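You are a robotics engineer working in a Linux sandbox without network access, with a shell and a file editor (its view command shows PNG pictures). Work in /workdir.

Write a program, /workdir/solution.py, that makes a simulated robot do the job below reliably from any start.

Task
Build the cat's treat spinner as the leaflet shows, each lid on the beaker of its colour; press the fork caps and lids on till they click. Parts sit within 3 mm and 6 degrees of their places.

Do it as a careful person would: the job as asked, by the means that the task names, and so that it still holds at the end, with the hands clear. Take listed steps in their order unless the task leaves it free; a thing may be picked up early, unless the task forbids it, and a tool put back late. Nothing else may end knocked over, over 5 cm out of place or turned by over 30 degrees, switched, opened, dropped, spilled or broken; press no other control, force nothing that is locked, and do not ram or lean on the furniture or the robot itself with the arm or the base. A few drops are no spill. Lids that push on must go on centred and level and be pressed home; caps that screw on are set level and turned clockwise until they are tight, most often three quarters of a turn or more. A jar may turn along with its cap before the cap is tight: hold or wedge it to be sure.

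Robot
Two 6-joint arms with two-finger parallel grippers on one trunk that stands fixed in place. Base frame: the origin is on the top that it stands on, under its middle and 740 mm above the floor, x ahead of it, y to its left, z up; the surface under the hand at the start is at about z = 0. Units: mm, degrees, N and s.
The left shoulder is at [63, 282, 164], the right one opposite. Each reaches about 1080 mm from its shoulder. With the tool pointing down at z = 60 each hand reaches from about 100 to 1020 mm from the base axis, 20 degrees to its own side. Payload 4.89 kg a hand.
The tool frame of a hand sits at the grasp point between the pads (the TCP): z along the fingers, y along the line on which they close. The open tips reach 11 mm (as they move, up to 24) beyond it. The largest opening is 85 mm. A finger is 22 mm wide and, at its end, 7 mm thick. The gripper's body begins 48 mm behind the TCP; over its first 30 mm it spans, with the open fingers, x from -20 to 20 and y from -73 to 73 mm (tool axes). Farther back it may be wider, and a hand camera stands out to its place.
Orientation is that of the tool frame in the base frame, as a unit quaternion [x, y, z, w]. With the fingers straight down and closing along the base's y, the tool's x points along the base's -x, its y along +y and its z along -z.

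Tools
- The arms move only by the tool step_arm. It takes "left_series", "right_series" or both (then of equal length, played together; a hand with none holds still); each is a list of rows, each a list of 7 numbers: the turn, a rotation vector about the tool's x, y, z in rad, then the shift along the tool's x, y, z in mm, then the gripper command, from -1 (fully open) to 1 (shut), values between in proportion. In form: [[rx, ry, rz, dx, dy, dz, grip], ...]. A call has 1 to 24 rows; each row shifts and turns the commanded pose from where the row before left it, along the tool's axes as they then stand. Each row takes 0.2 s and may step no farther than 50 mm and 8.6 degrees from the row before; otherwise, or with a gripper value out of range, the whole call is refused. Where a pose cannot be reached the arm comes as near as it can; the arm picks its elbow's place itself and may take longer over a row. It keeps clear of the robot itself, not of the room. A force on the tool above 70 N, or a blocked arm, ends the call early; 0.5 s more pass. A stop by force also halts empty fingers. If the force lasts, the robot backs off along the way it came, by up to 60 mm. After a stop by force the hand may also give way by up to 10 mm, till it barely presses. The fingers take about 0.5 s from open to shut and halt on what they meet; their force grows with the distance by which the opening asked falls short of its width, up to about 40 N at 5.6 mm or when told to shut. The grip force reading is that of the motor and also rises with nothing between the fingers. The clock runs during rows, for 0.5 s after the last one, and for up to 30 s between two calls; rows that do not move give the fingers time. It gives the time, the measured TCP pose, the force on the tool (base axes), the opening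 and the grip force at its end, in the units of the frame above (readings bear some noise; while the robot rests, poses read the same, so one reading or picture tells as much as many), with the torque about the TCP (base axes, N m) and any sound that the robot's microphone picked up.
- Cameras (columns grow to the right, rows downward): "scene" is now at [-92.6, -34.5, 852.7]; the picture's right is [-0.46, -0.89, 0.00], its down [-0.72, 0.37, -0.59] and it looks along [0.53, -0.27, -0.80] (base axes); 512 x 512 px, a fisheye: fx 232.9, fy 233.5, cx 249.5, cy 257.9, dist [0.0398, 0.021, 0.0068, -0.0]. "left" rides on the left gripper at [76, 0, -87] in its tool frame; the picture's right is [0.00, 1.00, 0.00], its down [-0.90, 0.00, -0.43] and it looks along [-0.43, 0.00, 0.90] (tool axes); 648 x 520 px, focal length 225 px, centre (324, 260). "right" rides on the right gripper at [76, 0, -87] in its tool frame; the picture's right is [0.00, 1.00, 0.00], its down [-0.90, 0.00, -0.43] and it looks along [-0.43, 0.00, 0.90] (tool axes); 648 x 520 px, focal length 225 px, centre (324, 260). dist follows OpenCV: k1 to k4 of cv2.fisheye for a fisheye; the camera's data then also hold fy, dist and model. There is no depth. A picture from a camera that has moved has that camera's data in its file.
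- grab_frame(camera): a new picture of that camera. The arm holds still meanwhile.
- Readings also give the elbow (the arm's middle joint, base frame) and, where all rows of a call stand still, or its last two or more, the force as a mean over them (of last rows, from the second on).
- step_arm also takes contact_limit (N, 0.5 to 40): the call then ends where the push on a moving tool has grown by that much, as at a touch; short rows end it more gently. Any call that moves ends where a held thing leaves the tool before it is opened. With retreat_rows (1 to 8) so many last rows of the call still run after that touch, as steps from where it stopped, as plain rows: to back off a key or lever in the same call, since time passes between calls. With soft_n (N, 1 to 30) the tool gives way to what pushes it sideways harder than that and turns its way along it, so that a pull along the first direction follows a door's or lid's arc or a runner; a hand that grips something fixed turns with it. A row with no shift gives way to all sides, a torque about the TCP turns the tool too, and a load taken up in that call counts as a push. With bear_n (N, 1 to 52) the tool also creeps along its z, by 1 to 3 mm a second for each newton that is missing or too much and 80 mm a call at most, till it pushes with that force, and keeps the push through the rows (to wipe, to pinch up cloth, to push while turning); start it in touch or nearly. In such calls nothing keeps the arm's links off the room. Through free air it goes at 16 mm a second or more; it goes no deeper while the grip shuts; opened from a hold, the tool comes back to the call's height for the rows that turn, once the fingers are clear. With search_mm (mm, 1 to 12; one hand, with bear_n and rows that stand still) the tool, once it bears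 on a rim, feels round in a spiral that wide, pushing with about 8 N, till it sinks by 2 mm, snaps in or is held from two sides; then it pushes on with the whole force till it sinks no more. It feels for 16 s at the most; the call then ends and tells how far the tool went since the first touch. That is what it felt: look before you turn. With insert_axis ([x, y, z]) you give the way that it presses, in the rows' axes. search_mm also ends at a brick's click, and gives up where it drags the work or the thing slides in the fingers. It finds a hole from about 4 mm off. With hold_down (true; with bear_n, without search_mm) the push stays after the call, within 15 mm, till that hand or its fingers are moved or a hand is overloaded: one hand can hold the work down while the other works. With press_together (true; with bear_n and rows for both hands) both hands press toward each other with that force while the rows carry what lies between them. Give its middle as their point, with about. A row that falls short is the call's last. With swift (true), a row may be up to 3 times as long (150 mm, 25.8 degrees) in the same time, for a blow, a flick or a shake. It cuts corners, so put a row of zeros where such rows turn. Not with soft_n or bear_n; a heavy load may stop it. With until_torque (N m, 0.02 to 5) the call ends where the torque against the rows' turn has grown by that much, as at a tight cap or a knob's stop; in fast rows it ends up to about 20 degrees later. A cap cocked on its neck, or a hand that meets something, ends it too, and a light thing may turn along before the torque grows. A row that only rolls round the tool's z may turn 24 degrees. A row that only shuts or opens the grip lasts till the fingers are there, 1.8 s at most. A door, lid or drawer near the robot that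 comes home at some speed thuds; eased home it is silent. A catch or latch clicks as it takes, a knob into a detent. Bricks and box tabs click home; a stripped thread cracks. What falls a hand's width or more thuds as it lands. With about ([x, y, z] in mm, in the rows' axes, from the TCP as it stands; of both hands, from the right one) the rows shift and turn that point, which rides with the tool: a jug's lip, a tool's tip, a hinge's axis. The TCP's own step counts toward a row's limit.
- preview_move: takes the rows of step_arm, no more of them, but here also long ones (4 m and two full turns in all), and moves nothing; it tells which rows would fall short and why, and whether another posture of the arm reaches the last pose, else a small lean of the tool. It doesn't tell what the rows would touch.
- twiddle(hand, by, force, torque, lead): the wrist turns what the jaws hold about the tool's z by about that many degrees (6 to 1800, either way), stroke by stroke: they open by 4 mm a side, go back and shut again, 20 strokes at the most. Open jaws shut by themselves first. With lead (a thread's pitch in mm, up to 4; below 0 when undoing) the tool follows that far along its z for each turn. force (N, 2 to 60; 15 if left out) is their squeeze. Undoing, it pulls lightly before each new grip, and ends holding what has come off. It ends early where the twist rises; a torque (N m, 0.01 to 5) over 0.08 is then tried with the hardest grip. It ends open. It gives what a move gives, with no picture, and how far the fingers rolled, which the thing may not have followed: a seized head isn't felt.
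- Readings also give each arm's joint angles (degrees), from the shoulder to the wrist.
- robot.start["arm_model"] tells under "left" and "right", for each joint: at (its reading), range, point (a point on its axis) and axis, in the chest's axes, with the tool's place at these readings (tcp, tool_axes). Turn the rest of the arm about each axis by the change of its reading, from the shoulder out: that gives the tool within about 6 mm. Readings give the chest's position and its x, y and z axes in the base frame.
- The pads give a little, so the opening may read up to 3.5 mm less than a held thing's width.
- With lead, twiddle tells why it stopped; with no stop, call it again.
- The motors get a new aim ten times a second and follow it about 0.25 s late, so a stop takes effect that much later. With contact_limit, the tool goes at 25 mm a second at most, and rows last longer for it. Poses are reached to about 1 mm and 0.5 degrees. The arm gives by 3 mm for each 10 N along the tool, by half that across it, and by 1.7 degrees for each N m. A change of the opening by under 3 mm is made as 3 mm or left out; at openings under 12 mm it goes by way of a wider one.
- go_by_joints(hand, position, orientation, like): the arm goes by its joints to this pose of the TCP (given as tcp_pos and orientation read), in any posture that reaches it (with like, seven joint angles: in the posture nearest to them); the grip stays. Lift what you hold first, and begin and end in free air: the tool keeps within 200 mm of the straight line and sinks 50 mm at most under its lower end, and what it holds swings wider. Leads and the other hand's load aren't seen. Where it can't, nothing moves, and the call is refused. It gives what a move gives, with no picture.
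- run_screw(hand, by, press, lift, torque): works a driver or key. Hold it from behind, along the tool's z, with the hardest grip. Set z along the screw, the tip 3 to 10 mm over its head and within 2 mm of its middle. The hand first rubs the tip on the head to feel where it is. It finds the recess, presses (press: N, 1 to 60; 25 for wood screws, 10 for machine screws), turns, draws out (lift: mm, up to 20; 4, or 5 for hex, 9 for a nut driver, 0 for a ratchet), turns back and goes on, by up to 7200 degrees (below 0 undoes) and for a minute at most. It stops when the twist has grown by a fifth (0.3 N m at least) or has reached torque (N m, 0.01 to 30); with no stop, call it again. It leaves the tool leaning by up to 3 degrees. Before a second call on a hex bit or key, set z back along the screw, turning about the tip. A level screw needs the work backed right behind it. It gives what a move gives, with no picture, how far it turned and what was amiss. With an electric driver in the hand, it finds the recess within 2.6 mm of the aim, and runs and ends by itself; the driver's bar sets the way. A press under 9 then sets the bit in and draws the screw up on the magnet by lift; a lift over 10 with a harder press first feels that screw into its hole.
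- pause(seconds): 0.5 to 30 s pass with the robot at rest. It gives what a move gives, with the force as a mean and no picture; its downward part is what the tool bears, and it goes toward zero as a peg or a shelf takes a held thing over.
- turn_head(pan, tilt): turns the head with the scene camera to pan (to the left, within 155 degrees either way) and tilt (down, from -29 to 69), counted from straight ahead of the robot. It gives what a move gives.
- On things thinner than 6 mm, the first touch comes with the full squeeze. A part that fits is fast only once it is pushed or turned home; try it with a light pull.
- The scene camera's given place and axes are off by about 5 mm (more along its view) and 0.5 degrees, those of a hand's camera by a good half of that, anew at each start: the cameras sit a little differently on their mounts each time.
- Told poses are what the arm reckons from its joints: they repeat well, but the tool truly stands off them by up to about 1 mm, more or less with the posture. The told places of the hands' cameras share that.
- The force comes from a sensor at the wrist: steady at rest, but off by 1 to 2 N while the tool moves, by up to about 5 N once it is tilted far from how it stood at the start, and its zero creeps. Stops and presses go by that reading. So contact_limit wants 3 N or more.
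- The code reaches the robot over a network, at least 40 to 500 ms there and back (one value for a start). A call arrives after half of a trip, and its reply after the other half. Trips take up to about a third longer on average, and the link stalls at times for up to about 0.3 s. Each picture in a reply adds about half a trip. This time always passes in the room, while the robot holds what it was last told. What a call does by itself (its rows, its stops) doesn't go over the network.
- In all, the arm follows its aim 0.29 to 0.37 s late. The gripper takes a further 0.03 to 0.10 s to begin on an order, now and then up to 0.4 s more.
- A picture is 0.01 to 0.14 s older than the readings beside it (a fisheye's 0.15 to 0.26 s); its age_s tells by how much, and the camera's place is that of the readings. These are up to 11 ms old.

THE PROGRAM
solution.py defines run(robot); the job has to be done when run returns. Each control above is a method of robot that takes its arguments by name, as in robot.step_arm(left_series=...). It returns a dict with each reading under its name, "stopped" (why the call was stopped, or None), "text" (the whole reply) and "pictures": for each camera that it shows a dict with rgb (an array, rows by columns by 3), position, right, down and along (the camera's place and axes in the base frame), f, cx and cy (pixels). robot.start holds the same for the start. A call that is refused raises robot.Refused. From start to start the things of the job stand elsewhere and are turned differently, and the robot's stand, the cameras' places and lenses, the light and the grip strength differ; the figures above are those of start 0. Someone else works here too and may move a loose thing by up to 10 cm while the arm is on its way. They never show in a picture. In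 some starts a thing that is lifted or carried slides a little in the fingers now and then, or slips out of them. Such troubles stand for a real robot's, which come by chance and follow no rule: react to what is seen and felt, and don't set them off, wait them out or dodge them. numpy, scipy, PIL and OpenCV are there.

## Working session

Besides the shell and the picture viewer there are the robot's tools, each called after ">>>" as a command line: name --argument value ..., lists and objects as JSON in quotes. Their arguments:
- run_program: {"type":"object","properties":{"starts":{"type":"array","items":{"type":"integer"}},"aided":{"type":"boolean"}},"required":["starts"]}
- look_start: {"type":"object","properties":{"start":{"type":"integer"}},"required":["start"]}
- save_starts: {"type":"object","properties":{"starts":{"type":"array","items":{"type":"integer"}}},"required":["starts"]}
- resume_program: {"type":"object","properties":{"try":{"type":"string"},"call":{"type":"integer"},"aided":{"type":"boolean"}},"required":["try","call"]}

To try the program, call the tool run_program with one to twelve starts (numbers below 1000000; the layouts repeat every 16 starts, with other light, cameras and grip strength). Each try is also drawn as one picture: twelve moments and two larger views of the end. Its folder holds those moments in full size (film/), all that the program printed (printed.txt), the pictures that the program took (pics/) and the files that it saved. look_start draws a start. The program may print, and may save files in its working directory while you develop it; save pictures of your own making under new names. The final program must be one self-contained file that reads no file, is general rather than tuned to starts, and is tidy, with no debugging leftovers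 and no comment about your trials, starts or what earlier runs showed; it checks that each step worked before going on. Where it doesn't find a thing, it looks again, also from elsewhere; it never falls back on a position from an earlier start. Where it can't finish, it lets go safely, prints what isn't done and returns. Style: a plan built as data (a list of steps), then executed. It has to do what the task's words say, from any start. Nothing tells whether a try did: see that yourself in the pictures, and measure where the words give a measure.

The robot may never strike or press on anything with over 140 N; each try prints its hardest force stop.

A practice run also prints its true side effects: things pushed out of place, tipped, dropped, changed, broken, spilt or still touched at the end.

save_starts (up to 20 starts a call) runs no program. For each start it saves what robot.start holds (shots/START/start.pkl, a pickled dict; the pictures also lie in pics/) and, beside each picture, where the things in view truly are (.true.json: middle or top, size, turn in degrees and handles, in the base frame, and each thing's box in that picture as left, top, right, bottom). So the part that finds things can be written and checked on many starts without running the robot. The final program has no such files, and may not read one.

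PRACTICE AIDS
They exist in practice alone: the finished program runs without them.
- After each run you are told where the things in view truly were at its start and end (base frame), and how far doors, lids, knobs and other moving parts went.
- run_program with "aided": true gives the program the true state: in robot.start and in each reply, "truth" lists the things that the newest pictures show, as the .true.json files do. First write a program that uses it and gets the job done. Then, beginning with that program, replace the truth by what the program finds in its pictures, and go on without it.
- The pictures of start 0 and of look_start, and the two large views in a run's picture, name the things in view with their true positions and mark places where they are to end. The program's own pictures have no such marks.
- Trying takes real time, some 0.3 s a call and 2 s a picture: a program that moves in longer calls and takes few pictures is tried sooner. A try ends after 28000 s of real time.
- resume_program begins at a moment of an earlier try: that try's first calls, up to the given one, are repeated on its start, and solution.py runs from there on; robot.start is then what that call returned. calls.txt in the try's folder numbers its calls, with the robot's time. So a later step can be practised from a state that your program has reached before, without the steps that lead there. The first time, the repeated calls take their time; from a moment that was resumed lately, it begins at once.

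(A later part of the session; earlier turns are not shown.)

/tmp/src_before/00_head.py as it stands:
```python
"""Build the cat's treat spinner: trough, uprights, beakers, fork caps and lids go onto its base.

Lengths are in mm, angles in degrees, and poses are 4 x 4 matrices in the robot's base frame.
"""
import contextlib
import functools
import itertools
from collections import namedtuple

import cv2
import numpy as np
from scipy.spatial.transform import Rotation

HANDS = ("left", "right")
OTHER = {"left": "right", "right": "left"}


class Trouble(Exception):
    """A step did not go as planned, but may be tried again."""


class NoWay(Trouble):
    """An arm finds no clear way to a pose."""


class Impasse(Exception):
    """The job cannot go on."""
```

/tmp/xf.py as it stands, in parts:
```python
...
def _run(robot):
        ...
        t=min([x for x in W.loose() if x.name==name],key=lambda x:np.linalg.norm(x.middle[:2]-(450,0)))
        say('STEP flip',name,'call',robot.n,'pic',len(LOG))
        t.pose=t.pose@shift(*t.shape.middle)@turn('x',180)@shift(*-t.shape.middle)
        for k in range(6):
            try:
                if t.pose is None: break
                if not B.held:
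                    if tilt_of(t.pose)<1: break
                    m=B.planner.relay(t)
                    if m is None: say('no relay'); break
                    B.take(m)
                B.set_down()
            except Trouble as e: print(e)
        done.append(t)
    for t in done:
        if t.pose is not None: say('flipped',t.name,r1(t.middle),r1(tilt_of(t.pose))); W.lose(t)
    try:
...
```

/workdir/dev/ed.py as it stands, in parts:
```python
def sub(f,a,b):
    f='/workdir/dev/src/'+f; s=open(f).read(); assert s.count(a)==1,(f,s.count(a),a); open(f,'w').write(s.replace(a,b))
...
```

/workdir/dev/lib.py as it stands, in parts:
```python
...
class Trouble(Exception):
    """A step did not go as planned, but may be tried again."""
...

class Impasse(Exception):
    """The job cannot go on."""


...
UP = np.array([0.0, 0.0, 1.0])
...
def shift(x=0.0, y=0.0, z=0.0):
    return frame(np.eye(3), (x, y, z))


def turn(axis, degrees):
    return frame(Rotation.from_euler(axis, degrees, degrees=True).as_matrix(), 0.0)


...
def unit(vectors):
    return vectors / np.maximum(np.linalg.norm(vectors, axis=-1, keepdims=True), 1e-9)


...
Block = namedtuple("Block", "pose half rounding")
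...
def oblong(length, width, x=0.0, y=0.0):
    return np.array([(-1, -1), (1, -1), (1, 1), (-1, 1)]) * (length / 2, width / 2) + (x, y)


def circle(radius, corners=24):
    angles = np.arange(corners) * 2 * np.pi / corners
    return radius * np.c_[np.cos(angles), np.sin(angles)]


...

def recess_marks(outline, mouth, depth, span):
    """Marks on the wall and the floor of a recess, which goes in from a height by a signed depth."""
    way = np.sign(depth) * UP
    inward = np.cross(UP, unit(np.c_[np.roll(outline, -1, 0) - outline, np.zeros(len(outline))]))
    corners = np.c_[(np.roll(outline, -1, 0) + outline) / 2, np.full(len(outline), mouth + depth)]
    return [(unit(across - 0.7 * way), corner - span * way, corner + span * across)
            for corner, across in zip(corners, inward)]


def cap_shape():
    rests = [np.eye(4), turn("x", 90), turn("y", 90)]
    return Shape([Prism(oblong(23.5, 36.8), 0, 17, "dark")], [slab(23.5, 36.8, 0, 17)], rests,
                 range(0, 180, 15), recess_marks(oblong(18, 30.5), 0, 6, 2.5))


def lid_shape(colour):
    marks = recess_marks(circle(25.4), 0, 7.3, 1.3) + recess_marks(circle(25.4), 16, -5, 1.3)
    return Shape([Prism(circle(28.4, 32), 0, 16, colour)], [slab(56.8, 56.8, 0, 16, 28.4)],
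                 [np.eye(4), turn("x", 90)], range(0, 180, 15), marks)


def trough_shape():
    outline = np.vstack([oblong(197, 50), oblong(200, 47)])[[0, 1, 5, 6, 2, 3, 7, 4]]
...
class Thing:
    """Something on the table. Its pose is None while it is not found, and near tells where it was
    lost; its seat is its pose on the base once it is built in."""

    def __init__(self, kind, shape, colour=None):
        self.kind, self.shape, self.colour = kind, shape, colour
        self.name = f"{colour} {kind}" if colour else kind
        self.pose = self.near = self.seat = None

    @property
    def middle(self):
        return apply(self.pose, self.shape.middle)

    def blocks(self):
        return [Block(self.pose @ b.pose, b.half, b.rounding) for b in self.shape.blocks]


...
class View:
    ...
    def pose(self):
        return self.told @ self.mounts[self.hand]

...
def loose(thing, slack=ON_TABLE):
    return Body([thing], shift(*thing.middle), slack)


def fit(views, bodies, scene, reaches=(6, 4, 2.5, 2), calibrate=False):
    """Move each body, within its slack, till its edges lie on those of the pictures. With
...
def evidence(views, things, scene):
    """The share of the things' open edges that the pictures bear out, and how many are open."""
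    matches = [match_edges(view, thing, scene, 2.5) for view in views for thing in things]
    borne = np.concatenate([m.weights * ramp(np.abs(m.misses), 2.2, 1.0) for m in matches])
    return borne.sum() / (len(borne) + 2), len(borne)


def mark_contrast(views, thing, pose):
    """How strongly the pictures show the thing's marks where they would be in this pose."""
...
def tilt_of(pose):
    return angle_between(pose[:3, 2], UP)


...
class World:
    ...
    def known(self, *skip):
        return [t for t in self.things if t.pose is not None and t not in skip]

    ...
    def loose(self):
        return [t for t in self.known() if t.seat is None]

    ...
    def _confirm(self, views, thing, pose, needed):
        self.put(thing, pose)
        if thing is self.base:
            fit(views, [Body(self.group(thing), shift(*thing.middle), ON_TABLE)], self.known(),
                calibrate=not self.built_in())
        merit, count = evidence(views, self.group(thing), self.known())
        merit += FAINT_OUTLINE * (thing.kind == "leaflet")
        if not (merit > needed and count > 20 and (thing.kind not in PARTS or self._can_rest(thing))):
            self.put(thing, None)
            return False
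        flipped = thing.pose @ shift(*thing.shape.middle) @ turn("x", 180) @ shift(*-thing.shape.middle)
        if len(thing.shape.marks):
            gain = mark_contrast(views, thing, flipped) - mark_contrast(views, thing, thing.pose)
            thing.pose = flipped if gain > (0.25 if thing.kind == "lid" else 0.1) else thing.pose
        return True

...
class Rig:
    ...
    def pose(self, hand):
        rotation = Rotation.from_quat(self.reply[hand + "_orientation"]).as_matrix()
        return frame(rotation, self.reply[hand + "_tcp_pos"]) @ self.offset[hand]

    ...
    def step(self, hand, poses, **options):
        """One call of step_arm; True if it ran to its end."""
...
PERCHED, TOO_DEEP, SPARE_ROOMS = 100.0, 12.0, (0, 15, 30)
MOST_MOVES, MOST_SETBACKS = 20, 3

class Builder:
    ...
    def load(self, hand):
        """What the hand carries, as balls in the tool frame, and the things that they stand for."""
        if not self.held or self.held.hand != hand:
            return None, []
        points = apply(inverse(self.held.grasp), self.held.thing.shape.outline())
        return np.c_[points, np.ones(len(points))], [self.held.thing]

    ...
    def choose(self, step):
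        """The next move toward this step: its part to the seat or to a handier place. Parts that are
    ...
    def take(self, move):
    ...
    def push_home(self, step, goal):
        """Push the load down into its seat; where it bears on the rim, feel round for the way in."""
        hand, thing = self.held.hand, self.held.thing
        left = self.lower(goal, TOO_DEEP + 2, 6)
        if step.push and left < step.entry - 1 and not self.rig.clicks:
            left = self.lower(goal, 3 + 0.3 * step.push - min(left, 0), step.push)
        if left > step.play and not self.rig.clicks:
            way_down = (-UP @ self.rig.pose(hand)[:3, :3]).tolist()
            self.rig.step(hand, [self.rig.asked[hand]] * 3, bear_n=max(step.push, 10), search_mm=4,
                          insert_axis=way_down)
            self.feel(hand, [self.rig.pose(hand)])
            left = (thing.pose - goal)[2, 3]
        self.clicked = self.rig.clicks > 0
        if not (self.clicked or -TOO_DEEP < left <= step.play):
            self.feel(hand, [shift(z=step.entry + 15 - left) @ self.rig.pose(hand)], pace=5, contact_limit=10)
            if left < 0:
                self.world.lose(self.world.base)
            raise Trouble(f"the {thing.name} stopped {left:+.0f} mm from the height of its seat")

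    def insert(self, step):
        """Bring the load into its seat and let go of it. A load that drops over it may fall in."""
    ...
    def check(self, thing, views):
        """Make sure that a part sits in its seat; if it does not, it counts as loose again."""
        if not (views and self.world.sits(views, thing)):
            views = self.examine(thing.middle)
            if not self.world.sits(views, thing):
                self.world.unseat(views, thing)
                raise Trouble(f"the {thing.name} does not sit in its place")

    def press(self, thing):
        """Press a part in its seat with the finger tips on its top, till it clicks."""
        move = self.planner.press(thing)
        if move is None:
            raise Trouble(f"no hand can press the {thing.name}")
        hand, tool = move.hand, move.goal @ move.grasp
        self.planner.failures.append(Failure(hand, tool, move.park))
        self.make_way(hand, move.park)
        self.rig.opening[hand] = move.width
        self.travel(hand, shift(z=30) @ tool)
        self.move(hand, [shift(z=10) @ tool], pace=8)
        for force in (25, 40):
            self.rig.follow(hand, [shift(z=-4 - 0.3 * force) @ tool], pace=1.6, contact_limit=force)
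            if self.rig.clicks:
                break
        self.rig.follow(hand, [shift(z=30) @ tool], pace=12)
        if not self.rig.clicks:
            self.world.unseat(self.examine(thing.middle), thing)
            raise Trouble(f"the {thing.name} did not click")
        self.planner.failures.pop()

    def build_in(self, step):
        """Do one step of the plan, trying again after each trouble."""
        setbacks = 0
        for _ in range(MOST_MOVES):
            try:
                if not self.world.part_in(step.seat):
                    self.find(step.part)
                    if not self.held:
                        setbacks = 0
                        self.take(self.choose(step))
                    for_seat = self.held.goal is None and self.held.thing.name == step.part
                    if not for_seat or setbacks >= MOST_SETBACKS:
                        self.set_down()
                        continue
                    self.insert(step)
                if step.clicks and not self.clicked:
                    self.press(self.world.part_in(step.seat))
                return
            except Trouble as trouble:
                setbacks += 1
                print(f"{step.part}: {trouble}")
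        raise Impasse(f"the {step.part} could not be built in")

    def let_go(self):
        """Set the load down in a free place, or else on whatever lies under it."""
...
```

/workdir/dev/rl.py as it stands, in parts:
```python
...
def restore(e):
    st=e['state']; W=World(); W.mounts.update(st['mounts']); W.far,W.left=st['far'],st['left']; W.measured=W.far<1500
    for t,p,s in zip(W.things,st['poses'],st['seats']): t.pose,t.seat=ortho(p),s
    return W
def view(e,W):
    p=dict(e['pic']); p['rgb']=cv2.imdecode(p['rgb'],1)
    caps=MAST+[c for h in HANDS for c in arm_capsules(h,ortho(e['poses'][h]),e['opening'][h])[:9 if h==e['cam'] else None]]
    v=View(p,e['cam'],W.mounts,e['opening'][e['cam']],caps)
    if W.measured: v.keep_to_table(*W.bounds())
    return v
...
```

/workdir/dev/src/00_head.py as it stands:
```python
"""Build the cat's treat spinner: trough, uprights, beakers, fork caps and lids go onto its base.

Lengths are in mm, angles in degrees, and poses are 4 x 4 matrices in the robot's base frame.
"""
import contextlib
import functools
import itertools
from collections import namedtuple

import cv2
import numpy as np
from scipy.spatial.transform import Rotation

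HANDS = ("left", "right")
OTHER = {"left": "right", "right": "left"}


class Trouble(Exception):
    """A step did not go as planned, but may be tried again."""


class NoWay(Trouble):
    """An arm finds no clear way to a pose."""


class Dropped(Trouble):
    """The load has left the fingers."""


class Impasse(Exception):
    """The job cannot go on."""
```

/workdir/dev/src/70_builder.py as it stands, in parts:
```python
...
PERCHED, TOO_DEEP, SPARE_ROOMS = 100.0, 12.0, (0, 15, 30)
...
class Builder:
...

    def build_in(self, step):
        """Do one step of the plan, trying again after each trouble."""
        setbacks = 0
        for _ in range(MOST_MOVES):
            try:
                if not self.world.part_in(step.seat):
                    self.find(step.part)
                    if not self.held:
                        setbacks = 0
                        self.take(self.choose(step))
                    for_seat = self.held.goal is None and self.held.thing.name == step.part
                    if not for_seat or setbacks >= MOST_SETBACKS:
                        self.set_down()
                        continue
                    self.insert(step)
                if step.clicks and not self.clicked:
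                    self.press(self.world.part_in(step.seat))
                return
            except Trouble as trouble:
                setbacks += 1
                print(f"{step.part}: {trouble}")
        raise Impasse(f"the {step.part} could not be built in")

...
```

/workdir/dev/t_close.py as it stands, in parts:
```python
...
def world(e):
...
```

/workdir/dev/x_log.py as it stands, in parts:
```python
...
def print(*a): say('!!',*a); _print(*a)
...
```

```bash
cd /workdir; grep -v -E "^   (load|aim)|^    \." runs/040_start168/trace.txt | cut -c1-190 | head -130
```

```text
STEP flip cap call 1 pic 0
 take cap [386.8, 355.0, 8.5] right cost 16.2 tilt 44/135 park (0, 360, 400) relay [348.5, 162.0, 11.8]
   ref  2 [1.0, -0.0, -0.1, -0.0, 0.0, -0.0] ev 0.84/24 ([-1.0, 4.3, -0.5], 0.4, 179.9, 0)
   took: moved [-1.0, 3.4] w 36.8
   lower 4 -> [0.2, 0.7, -5.1] clicks 0
   released ([0.2, -0.3, -5.4], 48.1, 90.0, 90)
 take cap [340.6, 162.7, 11.7] right cost 4.4 tilt 44/45 park (25, 360, 400) relay [340.0, 162.0, 0.0]
   ref  7 [-0.1, -0.0, -3.4, -0.0, 0.0, 0.0] ev 0.90/25 ([7.0, -0.4, -0.2], 69.5, 90.0, 90)
   took: moved [6.2, -0.0] w 37.2
   lower 4 -> [-0.1, 0.0, -5.7] clicks 0
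   released ([-0.1, -1.0, -6.2], -0.1, 0.1, 180)
STEP flip red lid call 53 pic 10
 take red lid [145.9, -604.1, 8.0] right cost 16.1 tilt 44/135 park (25, 360, 400) relay [465.7, -42.3, 28.3]
!! there is no room to take the red lid so
 take red lid [143.6, -606.0, 8.0] right cost 16.1 tilt 44/135 park (25, 360, 400) relay [465.7, -42.3, 28.3]
   ref  14 [-0.4, -0.0, 0.3, -0.0, 0.0, 0.0] ev 0.90/28 ([-1.9, -0.5, 0.0], 0, 179.8, 0)
   took: moved [-0.9, 1.3] w 56.9
   lower 4 -> [0.7, -0.3, -2.6] clicks 0
   released ([-1.3, 1.7, -3.3], 0, 89.9, 90)
 take red lid [463.3, -50.5, 28.3] right cost 7.4 tilt 14/74 park (25, 360, 400) relay [467.7, -45.9, 28.3]
   ref  19 [-0.5, -0.1, -0.0, -0.0, -0.0, 0.0] ev 0.60/25 ([2.9, 1.2, 0.3], 0, 90.0, 90)
   took: moved [1.7, 1.4] w 56.4
   lower 4 -> [-0.5, 0.4, -1.3] clicks 0
   released ([4.5, -1.6, -2.0], 0, 89.9, 90)
 take red lid [457.8, -45.9, 28.3] right cost 5.5 tilt 30/59 park (25, 360, 400) relay [460.0, -48.0, 0.0]
   ref  24 [-0.1, 0.1, 0.3, 0.0, 0.0, -0.0] ev 0.69/33 ([3.3, 0.0, 0.3], 0, 90.1, 90)
   took: moved [0.4, 1.2] w 56.4
   lower 4 -> [0.5, -0.0, -0.3] clicks 0
   released ([0.5, -1.0, -0.3], 0, 0.3, 180)
STEP flip blue lid call 128 pic 27
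 take blue lid [338.6, -564.8, 8.0] right cost 15.9 tilt 44/135 park (25, 360, 400) relay [346.9, 16.0, 28.3]
   ref  29 [-0.6, 1.2, -0.1, 0.0, -0.0, 0.0] ev 0.89/27 ([0.5, -4.0, 0.0], 0, 179.9, 0)
   took: moved [-1.2, -3.8] w 56.9
   lower 4 -> [-0.1, 0.9, -7.6] clicks 0
   released ([2.9, -7.1, -8.3], 0, 90.1, 90)
 take blue lid [337.6, 20.0, 28.3] right cost 7.4 tilt 14/75 park (25, 360, 400) relay [344.0, 18.9, 28.3]
   ref  34 [-0.1, 0.2, 0.0, 0.0, -0.0, -0.0] ev 0.68/25 ([2.6, 0.2, -0.7], 0, 90.0, 90)
   took: moved [1.4, 1.2] w 56.9
   lower 4 -> [0.1, 0.1, -0.1] clicks 0
   released ([2.1, 1.1, -0.8], 0, 90.2, 90)
 take blue lid [339.1, 11.8, 28.3] right cost 7.4 tilt 14/74 park (25, 360, 400) relay [344.0, 18.9, 28.3]
   ref  39 [-0.0, 0.1, 0.0, -0.0, 0.0, 0.0] ev 0.71/25 ([1.6, 1.2, -0.7], 0, 90.0, 90)
   took: moved [0.3, 0.2] w 56.9
   lower 4 -> [0.1, -0.4, 0.8] clicks 0
   released ([4.1, -0.4, 0.1], 0, 90.0, 90)
 take blue lid [337.9, 12.5, 28.3] right cost 7.4 tilt 14/74 park (25, 360, 400) relay [344.0, 18.9, 28.3]
   ref  44 [-0.0, -0.4, -1.6, -0.0, 0.0, 0.0] ev 0.65/25 ([2.1, 2.6, -0.7], 0, 90.1, 90)
   took: moved [1.1, 1.9] w 56.9
   lower 4 -> [0.3, 0.2, -0.3] clicks 0
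   released ([5.3, 1.2, -1.0], 0, 90.0, 90)
 take blue lid [336.9, 12.7, 28.3] right cost 7.4 tilt 15/75 park (25, 360, 400) relay [344.0, 18.9, 28.3]
   ref  49 [-0.2, 0.4, -0.0, -0.0, -0.0, 0.0] ev 0.72/25 ([1.7, 1.6, 0.4], 0, 89.9, 90)
   took: moved [-0.4, 0.2] w 56.4
   lower 4 -> [0.3, 0.1, 0.6] clicks 0
   released ([5.3, -0.9, -0.0], 0, 90.1, 90)
 take blue lid [336.0, 14.9, 28.3] right cost 7.4 tilt 14/75 park (25, 360, 400) relay [344.0, 18.9, 28.3]
   ref  54 [0.0, -0.3, -1.7, -0.0, 0.0, 0.0] ev 0.57/24 ([2.9, 2.4, -0.7], 0, 90.1, 90)
   took: moved [0.8, 1.4] w 55.9
   lower 4 -> [0.2, 0.2, -0.5] clicks 0
   released ([-0.8, 5.2, -1.2], 0, 90.0, 90)
flipped cap [341.2, 162.5, 8.5] 0.0
flipped red lid [460.1, -47.4, 8.0] 0.0
flipped blue lid [342.6, 8.3, 28.3] 90.0
STEP cap call 262 pic 57 t=646
 examine [460.1, -47.4, 8.0] pic 57 call 262
 take cap [340.1, 162.4, 8.5] right cost 15.9 tilt 44/135 park (25, 360, 400) relay [348.5, 162.0, 11.8]
   ref  63 [3.2, -0.0, -0.4, -0.0, 0.0, -0.0] ev 0.87/24 ([7.9, -0.5, -0.5], -0.0, 179.9, 180)
   took: moved [7.8, 1.4] w 36.8
   lower 4 -> [1.0, -0.1, -5.7] clicks 0
   released ([0.0, -0.1, -6.0], -19.4, 90.2, 90)
 take cap [342.2, 161.8, 11.7] right cost 4.0 tilt 44/45 park (25, 360, 400) 
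   ref  68 [-0.4, -0.0, -4.3, 0.0, -0.0, -0.0] ev 0.89/26 ([9.2, -0.4, -0.2], -25.6, 89.9, 90)
   took: moved [9.0, 0.9] w 37.2
   lower 6 -> [-0.2, -0.4, -6.1] clicks 0
    * 324 [('contact_limit', 24)] touch snap F [-1.3, -2.3, 2.7] w 37.2 
   lower 24 -> [-0.5, -0.3, -7.6] clicks 1
   released ([1.6, -0.4, -0.5], 0.1, 0.0, 0)
STEP red lid call 327 pic 72 t=791
 take red lid [460.7, -47.8, 8.0] right cost 0.3 tilt 0/0 park (25, 360, 400) 
   ref  74 [0.3, 0.1, 0.1, -0.0, -0.0, -0.0] ev 0.84/26 ([1.5, -0.2, -0.0], 0, 0.0, 180)
   took: moved [0.9, 0.6] w 56.9
   lower 6 -> [-0.1, 0.5, 5.4] clicks 0
   lower 24 -> [0.3, 0.5, -3.2] clicks 0
   released ([1.0, -1.7, -7.5], 0, 0.2, 180)
   sits red lid [-0.6, 0.5, 8.4, -0.6, -0.7, 0.2] ev 0.90/35
 examine [236.3, -116.8, 131.6] pic 78 call 352
   sits red lid [-0.0, 0.2, 5.2, -0.6, -0.6, 0.0] ev 0.75/122
!! red lid: the red lid does not sit in its place
 take red lid [235.1, -116.4, 137.6] right cost 0.1 tilt 3/0 park (25, 360, 400) relay [460.0, -48.0, 0.0]
   ref  84 [0.7, 0.8, -0.2, 0.0, -0.0, 0.0] ev 0.67/20 ([0.8, -0.1, -1.4], 0, 4.3, 180)
   took: moved [1.3, 0.4] w 56.9
   lower 4 -> [0.6, -0.4, 1.3] clicks 0
   released ([0.6, 0.6, 1.3], 0, 0.3, 180)
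 take red lid [461.5, -48.9, 8.0] right cost 0.2 tilt 0/0 park (25, 360, 400) 
   ref  89 [0.6, 0.5, -0.6, 0.0, -0.0, 0.0] ev 0.85/26 ([1.2, 0.6, -0.0], 0, 0.1, 180)
   took: moved [0.5, 0.4] w 55.9
   lower 6 -> [0.8, 0.3, 6.0] clicks 0
   lower 24 -> [0.3, -0.2, 5.8] clicks 0
!! red lid: the red lid stopped +6 mm from the height of its seat
   lower 6 -> [0.8, 0.4, 6.3] clicks 0
   lower 24 -> [1.0, 0.6, 6.2] clicks 0
!! red lid: the red lid stopped +6 mm from the height of its seat
   lower 6 -> [0.7, 0.5, 5.7] clicks 0
   lower 24 -> [0.6, 0.6, 5.6] clicks 0
!! red lid: the red lid stopped +6 mm from the height of its seat
   lower 4 -> [0.4, 0.6, 0.2] clicks 0
   released ([1.4, 0.6, 0.2], 0, 0.2, 180)
 take red lid [459.9, -47.6, 8.0] right cost 0.2 tilt 0/0 park (25, 360, 400) 
   ref  100 [0.7, 0.6, 0.2, -0.0, -0.0, 0.0] ev 0.74/25 ([1.8, 0.2, -0.0], 0, 0.3, 180)
   took: moved [0.9, 0.0] w 55.9
   lower 6 -> [-0.5, -0.0, 7.2] clicks 0
!! red lid: the red lid stopped +7 mm from the height of its seat
   lower 6 -> [0.3, 0.1, 6.4] clicks 0
   lower 24 -> [0.5, 0.4, 6.2] clicks 0
!! red lid: the red lid stopped +6 mm from the height of its seat
   lower 6 -> [-0.4, -0.3, 6.1] clicks 0
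   lower 24 -> [0.1, 0.3, 6.0] clicks 0
!! red lid: the red lid stopped +6 mm from the height of its seat
   lower 4 -> [0.3, 0.4, 3.7] clicks 0
   released 
 take red lid [460.5, -48.6, 8.0] right cost 0.2 tilt 0/0 park (25, 360, 400) 
   ref  111 [0.1, 0.2, -0.3, -0.0, -0.0, -0.0] ev 0.80/25 ([1.3, -0.0, -0.0], 0, 0.0, 180)
   took: moved [-0.2, 0.2] w 55.9
   lower 6 -> [0.1, 0.3, 5.3] clicks 0
   lower 24 -> [0.9, 0.6, 5.1] clicks 0
!! red lid: the red lid stopped +5 mm from the height of its seat
   lower 6 -> [0.3, 0.1, 5.8] clicks 0
   lower 24 -> [-0.0, 0.9, 5.0] clicks 0
!! red lid: the red lid stopped +5 mm from the height of its seat
   lower 6 -> [0.6, 0.8, 8.6] clicks 0
```

```bash
cd /workdir && cat > /tmp/crop.py <<'E'
import pickle,sys,cv2,numpy as np
sys.path.insert(0,'dev')
from lib import *
def crops(run,idx,place,half=45,scale=4):
    LOG,_=pickle.load(open(f'runs/{run}/log.pkl','rb')); out=[]
    for i in idx:
        e=LOG[i]; p=e['pic']; rgb=cv2.imdecode(p['rgb'],1)
        R=np.c_[p['right'],p['down'],p['along']]; l=(np.array(place)-p['position'])@R
        u,v=p['cx']+p['f']*l[0]/l[2],p['cy']+p['f']*l[1]/l[2]
        h=int(p['f']*half/l[2])
        c=cv2.getRectSubPix(rgb,(2*h,2*h),(float(u),float(v)))
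        out.append(cv2.resize(c[...,::-1],(220,220),interpolation=cv2.INTER_CUBIC))
    return np.hstack(out)
a=crops('040_start168',[57,58,59,60,72,73],(459,-48,8))
b=crops('040_start168',[10,11,12,13,13,13],(144,-604,8))
c=crops('040_start168',[27,28,29,29,29,29],(336,-563,8))
cv2.imwrite('view/lidflip.png',np.vstack([a,b,c]))
E
timeout 120 python3 /tmp/crop.py
```

```text
(no output)
```

View /workdir/view/lidflip.png

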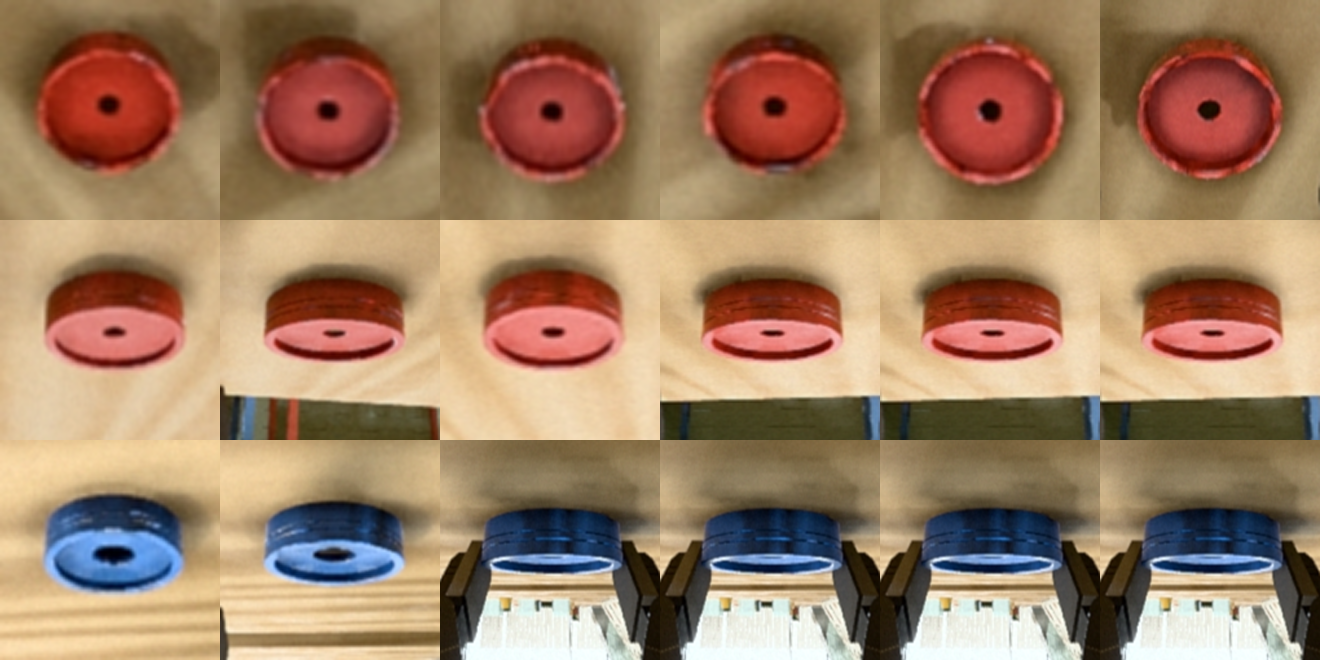

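```bash
cd /workdir && grep -c -E "^!!.*lid (stuck|stopped|does not sit|did not click)" runs/0[23]*/trace.txt | grep -v ":0"; ls runs/0[23]*/trace.txt | wc -l; cat dev/rl.py | head -40
```

```text
runs/028_start5/trace.txt:1
67
"""read traced runs"""
from viz import *
import glob
def load(run):
    LOG,ST=pickle.load(open(f'/workdir/runs/{run}/log.pkl','rb')); return LOG
def ortho(p): return None if p is None else frame(Rotation.from_matrix(p[:3,:3]).as_matrix(),p[:3,3])
def restore(e):
    st=e['state']; W=World(); W.mounts.update(st['mounts']); W.far,W.left=st['far'],st['left']; W.measured=W.far<1500
    for t,p,s in zip(W.things,st['poses'],st['seats']): t.pose,t.seat=ortho(p),s
    return W
def view(e,W):
    p=dict(e['pic']); p['rgb']=cv2.imdecode(p['rgb'],1)
    caps=MAST+[c for h in HANDS for c in arm_capsules(h,ortho(e['poses'][h]),e['opening'][h])[:9 if h==e['cam'] else None]]
    v=View(p,e['cam'],W.mounts,e['opening'][e['cam']],caps)
    if W.measured: v.keep_to_table(*W.bounds())
    return v
def both(e):
    W=restore(e); v=view(e,W); h=e['state']['held']; held=None
    if h and h[0]==e['cam']: held=W.things[h[1]]; held.pose=ortho(v.tool@inverse(h[2]))
    return W,v,held
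def tpose(t,truth):
    C=[x for x in truth if NAME.get(x['name'],x['name'])==t.name]; c=min(C,key=lambda x:np.linalg.norm(t.middle-x['centre'])); return c
def rgb(e): return cv2.imdecode(e['pic']['rgb'],1)
```

```bash
cd /workdir && grep -E "^!!.*lid (stuck|stopped|does not sit|did not click)" runs/0[23]*/trace.txt | cut -c1-160; grep -n "examine" runs/0[23]*/trace.txt | wc -l
```

```text
runs/028_start5/trace.txt:!! yellow lid: the yellow lid stuck 11 mm above its seat
124
```

```bash
cd /workdir/dev && cat > /tmp/gain.py <<'E'
import sys; sys.path.insert(0,'/workdir/dev')
from rl import *
import itertools as it
def gains(run):
    LOG=load(run)
    for tag,grp in it.groupby(enumerate(LOG),key=lambda x:x[1]['name']):
        grp=list(grp)
        if tag!='examine' or len(grp)>4: continue
        j=min(grp[-1][0]+1,len(LOG)-1); W=restore(LOG[j]); V=[view(e,W) for _,e in grp]
        for t in W.loose():
            if t.kind=='lid' and tilt_of(t.pose)<1 and t.pose[2,3]<1:
                d=min(np.linalg.norm(v.pose[:3,3]-t.middle) for v in V)
                if d>380: continue
                fit(V,[loose(t)],W.known())
                ev=evidence(V,[t],W.known())
                if ev[0]<0.5: continue
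                f=t.pose@shift(*t.shape.middle)@turn('x',180)@shift(*-t.shape.middle)
                print(run,grp[0][0],t.name,'d %d'%d,'ev %.2f/%d'%ev,'as is %.2f flipped %.2f'%(mark_contrast(V,t,t.pose),mark_contrast(V,t,f)),flush=True)
for r in sys.argv[1:]: gains(r)
E
timeout 550 python3 /tmp/gain.py 040_start168 021_start2 021_start8 $(cd ../runs; ls -d 039_start16[3459] 039_start170 031_start119 034_start138 037_start15*) 2>&1 | tail -50
```

```text
040_start168 57 red lid d 337 ev 0.81/168 as is 0.25 flipped 0.29
021_start2 85 blue lid d 299 ev 0.88/152 as is 0.35 flipped 0.17
021_start2 109 yellow lid d 287 ev 0.93/168 as is 0.52 flipped 0.34
021_start2 109 blue lid d 287 ev 0.97/168 as is 0.41 flipped 0.26
021_start8 39 yellow lid d 312 ev 0.97/113 as is 0.27 flipped 0.23
021_start8 39 blue lid d 302 ev 0.90/126 as is 0.29 flipped 0.29
021_start8 113 yellow lid d 357 ev 0.85/72 as is 0.08 flipped 0.28
021_start8 113 blue lid d 292 ev 0.73/153 as is 0.38 flipped 0.19
031_start119 46 red lid d 295 ev 0.79/110 as is 0.29 flipped 0.20
031_start119 46 yellow lid d 364 ev 0.90/118 as is 0.44 flipped 0.15
031_start119 46 blue lid d 358 ev 0.91/138 as is 0.39 flipped 0.23
031_start119 97 yellow lid d 334 ev 0.93/126 as is 0.27 flipped 0.26
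031_start119 97 blue lid d 291 ev 0.96/113 as is 0.62 flipped 0.32
039_start163 58 yellow lid d 298 ev 0.89/168 as is 0.40 flipped 0.10
039_start163 58 blue lid d 316 ev 0.89/168 as is 0.35 flipped 0.17
039_start164 93 red lid d 334 ev 0.94/158 as is 0.33 flipped 0.25
039_start164 93 yellow lid d 313 ev 0.72/80 as is 0.26 flipped 0.15
039_start164 93 blue lid d 336 ev 0.95/159 as is 0.07 flipped 0.15
039_start165 59 red lid d 300 ev 0.88/84 as is 0.14 flipped 0.09
039_start165 59 yellow lid d 327 ev 0.83/84 as is 0.09 flipped 0.14
039_start165 59 blue lid d 287 ev 0.94/138 as is 0.25 flipped 0.18
039_start165 66 red lid d 288 ev 0.87/168 as is 0.33 flipped 0.30
039_start165 66 yellow lid d 321 ev 0.82/126 as is 0.19 flipped 0.11
039_start165 66 blue lid d 287 ev 0.95/158 as is 0.29 flipped 0.22
039_start170 47 red lid d 287 ev 0.84/148 as is 0.32 flipped 0.32
039_start170 47 yellow lid d 299 ev 0.76/161 as is 0.26 flipped 0.06
039_start170 47 blue lid d 306 ev 0.89/126 as is 0.27 flipped 0.16
```

```bash
cd /workdir/dev && cat ed.py && python3 - <<'E'
from ed import *
sub('00_head','''class Impasse(Exception):''','''class Misfit(Trouble):
    """A part does not go home in its seat."""

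    def __init__(self, thing, how):
        super().__init__(f"the {thing.name} {how}")
        self.thing = thing


class Impasse(Exception):''')
sub('30_shapes','''def recess_marks(outline, mouth, depth, span):
    """Marks on the wall and the floor of a recess, which goes in from a height by a signed depth."""
    way = np.sign(depth) * UP
    inward = np.cross(UP, unit(np.c_[np.roll(outline, -1, 0) - outline, np.zeros(len(outline))]))
    corners = np.c_[(np.roll(outline, -1, 0) + outline) / 2, np.full(len(outline), mouth + depth)]
    return [(unit(across - 0.7 * way), corner - span * way, corner + span * across)
''','''def recess_marks(outline, depth, span):
    """Marks on the wall and the floor of a recess in a shape's underside."""
    inward = np.cross(UP, unit(np.c_[np.roll(outline, -1, 0) - outline, np.zeros(len(outline))]))
    corners = np.c_[(np.roll(outline, -1, 0) + outline) / 2, np.full(len(outline), depth)]
    return [(unit(across - 0.7 * UP), corner - span * UP, corner + span * across)
''')
sub('30_shapes','recess_marks(oblong(18, 30.5), 0, 6, 2.5)','recess_marks(oblong(18, 30.5), 6, 2.5)')
sub('30_shapes','''    marks = recess_marks(circle(25.4), 0, 7.3, 1.3) + recess_marks(circle(25.4), 16, -5, 1.3)
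''','')
sub('30_shapes','range(0, 180, 15), marks)\n\n\ndef trough','range(0, 180, 15))\n\n\ndef trough')
sub('30_shapes','''    lost; its seat is its pose on the base once it is built in."""''','''    lost; its seat is its pose on the base once it is built in, and misfits counts the tries at that."""''')
sub('30_shapes','''        self.pose = self.near = self.seat = None
''','''        self.pose, self.near, self.seat, self.misfits = None, None, None, 0
''')
sub('30_shapes','''    def blocks(self):
        return [Block(self.pose''','''    @property
    def overturned(self):
        """The pose in which it fills the same room the other way up."""
        return self.pose @ shift(*self.shape.middle) @ turn("x", 180) @ shift(*-self.shape.middle)

    def blocks(self):
        return [Block(self.pose''')
sub('46_world','''        flipped = thing.pose @ shift(*thing.shape.middle) @ turn("x", 180) @ shift(*-thing.shape.middle)
        if len(thing.shape.marks):
            gain = mark_contrast(views, thing, flipped) - mark_contrast(views, thing, thing.pose)
            thing.pose = flipped if gain > (0.25 if thing.kind == "lid" else 0.1) else thing.pose
''','''        if len(thing.shape.marks):
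            gain = mark_contrast(views, thing, thing.overturned) - mark_contrast(views, thing, thing.pose)
            thing.pose = thing.overturned if gain > 0.1 else thing.pose
''')
sub('70_builder','MOST_MOVES, MOST_SETBACKS = 20, 3','MOST_MOVES, MOST_SETBACKS = 30, 3')
sub('70_builder','''            raise Trouble(f"the {thing.name} stopped {left:+.0f} mm from the height of its seat")''','''            raise Misfit(thing, f"stopped {left:+.0f} mm from the height of its seat")''')
sub('70_builder','''raise Trouble(f"the {thing.name} does not sit in its place")''','''raise Misfit(thing, "does not sit in its place")''')
sub('70_builder','''raise Trouble(f"the {thing.name} did not click")''','''raise Misfit(thing, "did not click")''')
sub('70_builder','''                setbacks += 1
                print(f"{step.part}: {trouble}")
''','''                setbacks += 1
                if isinstance(trouble, Misfit):
                    trouble.thing.misfits += 1
                print(f"{step.part}: {trouble}")
''')
sub('70_builder','''                        setbacks = 0
                        self.take(self.choose(step))
''','''                        setbacks = 0
                        self.world.doubt_lids()
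                        self.take(self.choose(step))
''')
E
```

```text
def sub(f,a,b):
    f='/workdir/dev/src/'+f; s=open(f).read(); assert s.count(a)==1,(f,s.count(a),a); open(f,'w').write(s.replace(a,b))
def method(f,name,new):
    """replace a method (4-space def) or function by name"""
    import re
    f='/workdir/dev/src/'+f; s=open(f).read()
    ind='    ' if new.startswith('    ') or not new and ('    def '+name+'(') in s else ''
    m=re.search(r'^'+ind+r'def '+name+r'\(.*?(?=^'+ind+r'(def |@|# ---|class )|^\S|\Z)',s[:],re.S|re.M) if ind else re.search(r'^def '+name+r'\(.*?\n(?=^\S|\Z)',s,re.S|re.M)
    assert m,(f,name)
    tail=m.group(0)[len(m.group(0).rstrip('\n')):]
    open(f,'w').write(s[:m.start()]+(new.rstrip('\n')+tail if new else '')+s[m.end():])Traceback (most recent call last):
  File "<stdin>", line 2, in <module>
  File "/workdir/dev/ed.py", line 2, in sub
    f='/workdir/dev/src/'+f; s=open(f).read(); assert s.count(a)==1,(f,s.count(a),a); open(f,'w').write(s.replace(a,b))
                               ~~~~^^^
FileNotFoundError: [Errno 2] No such file or directory: '/workdir/dev/src/00_head'
```

```bash
cd /workdir/dev && python3 - <<'E'
from ed import *
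sub('00_head.py','''class Impasse(Exception):''','''class Misfit(Trouble):
    """A part does not go home in its seat."""


class Impasse(Exception):''')
sub('30_shapes.py','''def recess_marks(outline, mouth, depth, span):
    """Marks on the wall and the floor of a recess, which goes in from a height by a signed depth."""
    way = np.sign(depth) * UP
    inward = np.cross(UP, unit(np.c_[np.roll(outline, -1, 0) - outline, np.zeros(len(outline))]))
    corners = np.c_[(np.roll(outline, -1, 0) + outline) / 2, np.full(len(outline), mouth + depth)]
    return [(unit(across - 0.7 * way), corner - span * way, corner + span * across)
''','''def recess_marks(outline, depth, span):
    """Marks on the wall and the floor of a recess in a shape's underside."""
    inward = np.cross(UP, unit(np.c_[np.roll(outline, -1, 0) - outline, np.zeros(len(outline))]))
    corners = np.c_[(np.roll(outline, -1, 0) + outline) / 2, np.full(len(outline), depth)]
    return [(unit(across - 0.7 * UP), corner - span * UP, corner + span * across)
''')
sub('30_shapes.py','recess_marks(oblong(18, 30.5), 0, 6, 2.5)','recess_marks(oblong(18, 30.5), 6, 2.5)')
sub('30_shapes.py','''    marks = recess_marks(circle(25.4), 0, 7.3, 1.3) + recess_marks(circle(25.4), 16, -5, 1.3)
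''','')
sub('30_shapes.py','range(0, 180, 15), marks)\n\n\ndef trough','range(0, 180, 15))\n\n\ndef trough')
sub('30_shapes.py','''    def blocks(self):
        return [Block(self.pose''','''    @property
    def overturned(self):
        """The pose in which it fills the same room the other way up."""
        return self.pose @ shift(*self.shape.middle) @ turn("x", 180) @ shift(*-self.shape.middle)

    def blocks(self):
        return [Block(self.pose''')
sub('46_world.py','''        flipped = thing.pose @ shift(*thing.shape.middle) @ turn("x", 180) @ shift(*-thing.shape.middle)
        if len(thing.shape.marks):
            gain = mark_contrast(views, thing, flipped) - mark_contrast(views, thing, thing.pose)
            thing.pose = flipped if gain > (0.25 if thing.kind == "lid" else 0.1) else thing.pose
''','''        if len(thing.shape.marks):
            gain = mark_contrast(views, thing, thing.overturned) - mark_contrast(views, thing, thing.pose)
            thing.pose = thing.overturned if gain > 0.1 else thing.pose
''')
sub('70_builder.py','MOST_MOVES, MOST_SETBACKS = 20, 3','MOST_MOVES, MOST_SETBACKS = 30, 3')
sub('70_builder.py','raise Trouble(f"the {thing.name} stopped {left','raise Misfit(f"the {thing.name} stopped {left')
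sub('70_builder.py','raise Trouble(f"the {thing.name} does not sit','raise Misfit(f"the {thing.name} does not sit')
sub('70_builder.py','raise Trouble(f"the {thing.name} did not click','raise Misfit(f"the {thing.name} did not click')
sub('70_builder.py','''    def build_in(self, step):
        """Do one step of the plan, trying again after each trouble."""
        setbacks = 0
''','''    def doubt_side(self, name):
        """A lid looks alike from both sides, so one that does not go on is taken to lie the other
        way up. True if the part of this name is such a lid, and on the table."""
        thing = next(thing for thing in self.world.loose() if thing.name == name)
        doubted = thing.kind == "lid" and thing.pose[2, 3] < PERCHED
        if doubted:
            thing.pose = thing.overturned
        return doubted

    def build_in(self, step):
        """Do one step of the plan, trying again after each trouble."""
        setbacks = misfits = 0
''')
sub('70_builder.py','''                        setbacks = 0
                        self.take(self.choose(step))
''','''                        if misfits >= MOST_SETBACKS and self.doubt_side(step.part):
                            misfits = 0
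                        setbacks = 0
                        self.take(self.choose(step))
''')
sub('70_builder.py','''                setbacks += 1
''','''                setbacks, misfits = setbacks + 1, misfits + isinstance(trouble, Misfit)
''')
E
cd .. && python3 dev/build.py && timeout 200 python3 dev/smoke.py | tail -2; awk 'length>110' dev/src/*.py
sed -i 's/m=B.planner.relay(t)/m=B.planner.relay(t,next(s.seat for s in steps if s.part==name))/' dev/x_flip2.py
sed "s/@@/'039_start168',316,['red lid','blue lid']/" dev/x_flip2.py > /tmp/xf.py && python3 dev/build.py dev/x_log.py /tmp/xf.py
```

```text
smoke ok
```

>>> resume_program --try "039_start168" --call 316 --aided true

```text
start 168: the program ran to its end; ended at 1023 s after 366 calls; force stops 0; side effects: none; picture: runs/041_start168/film.png
truly, at the start (base frame, mm): spinner base middle [298.0, -182.0, 14.0], turned -27.0 degrees; treat trough middle [416.0, 170.0, 11.0], turned -74.0 degrees; upright middle [278.0, 202.0, 57.0], turned -87.0 degrees; upright middle [541.0, 17.0, 57.0], turned -8.0 degrees; upright middle [316.0, 263.0, 57.0], turned 172.0 degrees; upright middle [450.0, 347.0, 57.0], turned 89.0 degrees; red beaker middle [446.0, -407.0, 40.0], turned -56.0 degrees; yellow beaker middle [348.0, -393.0, 40.0], turned 106.0 degrees; blue beaker middle [494.0, -556.0, 40.0], turned -124.0 degrees; fork cap middle [270.0, 9.0, 9.0], turned -50.0 degrees; fork cap middle [523.0, 214.0, 9.0], turned 156.0 degrees; fork cap middle [272.0, 97.0, 9.0], turned 75.0 degrees; fork cap middle [388.0, 354.0, 9.0], turned -76.0 degrees; red lid middle [144.0, -604.0, 8.0], turned -100.0 degrees; blue lid middle [336.0, -563.0, 8.0], turned 42.0 degrees; leaflet middle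 [647.0, -236.0, 133.0], turned -94.0 degrees
truly, at the end (base frame, mm): spinner base middle [298.0, -182.0, 14.0], turned -27.0 degrees; treat trough middle [277.0, -223.0, 31.0], turned -27.0 degrees; upright middle [350.0, -174.0, 66.0], turned -27.0 degrees; upright middle [273.0, -136.0, 66.0], turned -27.0 degrees; upright middle [197.0, -97.0, 66.0], turned 153.0 degrees; upright middle [426.0, -213.0, 66.0], turned -27.0 degrees; red beaker middle [235.0, -117.0, 91.0], turned -27.0 degrees; yellow beaker middle [312.0, -156.0, 91.0], turned 153.0 degrees; blue beaker middle [388.0, -193.0, 91.0], turned -27.0 degrees; fork cap middle [273.0, -136.0, 125.0], turned 154.0 degrees; fork cap middle [350.0, -174.0, 125.0], turned 154.0 degrees; fork cap middle [197.0, -97.0, 125.0], turned -27.0 degrees; fork cap middle [426.0, -213.0, 125.0], turned -27.0 degrees; red lid middle [235.0, -117.0, 131.0], turned 37.0 degrees; yellow lid middle [312.0, -156.0, 131.0], turned -129.0 degrees; blue lid middle [388.0, -193.0, 131.0], turned 147.0 degrees
red lid: the red lid stopped +6 mm from the height of its seat
red lid: the red lid stopped +6 mm from the height of its seat
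red lid: the red lid stopped +6 mm from the height of its seat
blue lid: the blue lid stopped +8 mm from the height of its seat
blue lid: the blue lid stopped +8 mm from the height of its seat
blue lid: the blue lid stopped +7 mm from the height of its seat
```

```bash
cd /workdir; grep -v -E "^   (load|aim|ref|took)|^    \." runs/041_start168/trace.txt | cut -c1-170 | head -90
```

```text
STEP flip red lid call 1 pic 0
 take red lid [145.9, -604.1, 8.0] right cost 16.5 tilt 44/135 park (0, 360, 400) relay [457.9, -40.3, 28.3]
   lower 4 -> [0.7, 0.3, -7.1] clicks 0
   released ([18.7, 0.3, -7.7], 0, 90.0, 90)
 take red lid [442.2, -48.2, 28.3] right cost 5.8 tilt 30/59 park (0, 360, 400) relay [460.0, -48.0, 0.0]
   lower 4 -> [0.2, -0.1, -0.6] clicks 0
   released 
STEP flip blue lid call 48 pic 10
 take blue lid [338.6, -564.8, 8.0] right cost 15.9 tilt 44/135 park (0, 360, 400) relay [346.9, 8.0, 28.3]
   lower 4 -> [-0.3, 0.1, -3.9] clicks 0
   released 
 take blue lid [340.2, 10.9, 28.3] left cost 4.2 tilt 44/44 park (-25, 360, 400) relay [340.0, 12.0, 0.0]
   lower 4 -> [-0.1, 0.1, 0.5] clicks 0
   released 
flipped red lid [461.1, -44.6, 8.0] 0.0
flipped blue lid [340.0, 11.5, 8.0] 0.0
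STEP red lid call 95 pic 20 t=154
 examine [461.1, -44.6, 8.0] pic 20 call 95
 take red lid [459.8, -43.7, 8.0] left cost 0.1 tilt 0/0 park (-25, 360, 400) 
   lower 6 -> [-0.0, -0.7, 6.0] clicks 0
   lower 24 -> [0.4, -1.1, 6.0] clicks 0
!! red lid: the red lid stopped +6 mm from the height of its seat
   lower 6 -> [0.5, -0.1, 6.4] clicks 0
   lower 24 -> [1.0, -0.7, 6.6] clicks 0
!! red lid: the red lid stopped +6 mm from the height of its seat
   lower 6 -> [0.0, 0.0, 6.3] clicks 0
   lower 24 -> [0.5, -0.6, 5.8] clicks 0
!! red lid: the red lid stopped +6 mm from the height of its seat
   lower 4 -> [0.7, -0.7, 1.4] clicks 0
   released ([-0.4, 0.3, 1.4], 0, 0.3, 180)
 take red lid [460.9, -48.5, 8.0] left cost 15.7 tilt 45/135 park (-25, 360, 400) relay [464.0, -54.9, 28.4]
   lower 4 -> [0.2, -0.5, -0.1] clicks 0
   released ([-5.8, -3.5, 0.3], 0, 89.9, 90)
 take red lid [466.2, -44.6, 28.4] left cost 3.9 tilt 59/29 park (-25, 360, 400) 
   lower 6 -> [0.7, -0.3, 0.1] clicks 0
    * 208 [('contact_limit', 24)] None snap F [-1.7, 0.8, 17.5] w 56.9 
   lower 24 -> [0.5, -0.7, -1.5] clicks 1
   released ([-1.0, 1.0, -0.1], 0, 0.3, 0)
STEP yellow lid call 212 pic 46 t=450
 take yellow lid [173.4, -503.4, 8.0] right cost 2.9 tilt 29/29 park (0, 360, 400) 
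   lower 6 -> [-0.2, 0.1, 7.5] clicks 0
    * 233 [('bear_n', 24), ('search_mm', 4)] stopped in row 3 (right hand): it sank and bears again, or is held from two sides; the commanded pose is now the measured one
   released ([1.5, -1.9, -0.0], 0, 0.0, 0)
STEP blue lid call 237 pic 52 t=498
 take blue lid [338.9, 12.0, 8.0] right cost 0.2 tilt 0/0 park (0, 360, 400) 
   lower 6 -> [-0.3, 0.4, 8.0] clicks 0
!! blue lid: the blue lid stopped +8 mm from the height of its seat
   lower 6 -> [0.4, -0.4, 8.5] clicks 0
!! blue lid: the blue lid stopped +8 mm from the height of its seat
   lower 6 -> [-0.0, 0.1, 7.4] clicks 0
!! blue lid: the blue lid stopped +7 mm from the height of its seat
   lower 4 -> [0.2, 0.5, 1.1] clicks 0
   released ([1.2, 0.5, 1.1], 0, 0.2, 180)
 take blue lid [460.8, -47.8, 8.0] right cost 16.0 tilt 45/135 park (0, 360, 400) relay [457.9, -40.3, 28.4]
   lower 4 -> [-0.1, 0.6, -4.0] clicks 0
   released ([1.9, -0.4, -4.7], 0, 90.3, 90)
 take blue lid [457.8, -47.0, 28.4] right cost 5.8 tilt 30/59 park (0, 360, 400) relay [460.0, -48.0, 0.0]
   lower 4 -> [-0.2, 1.3, -1.1] clicks 0
   released ([0.8, -1.7, -1.1], 0, 0.1, 0)
 take blue lid [459.7, -45.6, 8.0] right cost 0.1 tilt 0/0 park (0, 360, 400) 
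   lower 6 -> [-0.1, 0.2, 1.2] clicks 0
    * 361 [('contact_limit', 24)] None snap F [-1.9, -2.6, 19.7] w 56.4 
   lower 24 -> [0.6, 0.6, -2.8] clicks 1
   released ([1.8, -2.2, 0.2], 0, 0.4, 0)
END t=829 calls 366 pics 79 simtime 1023.3
```

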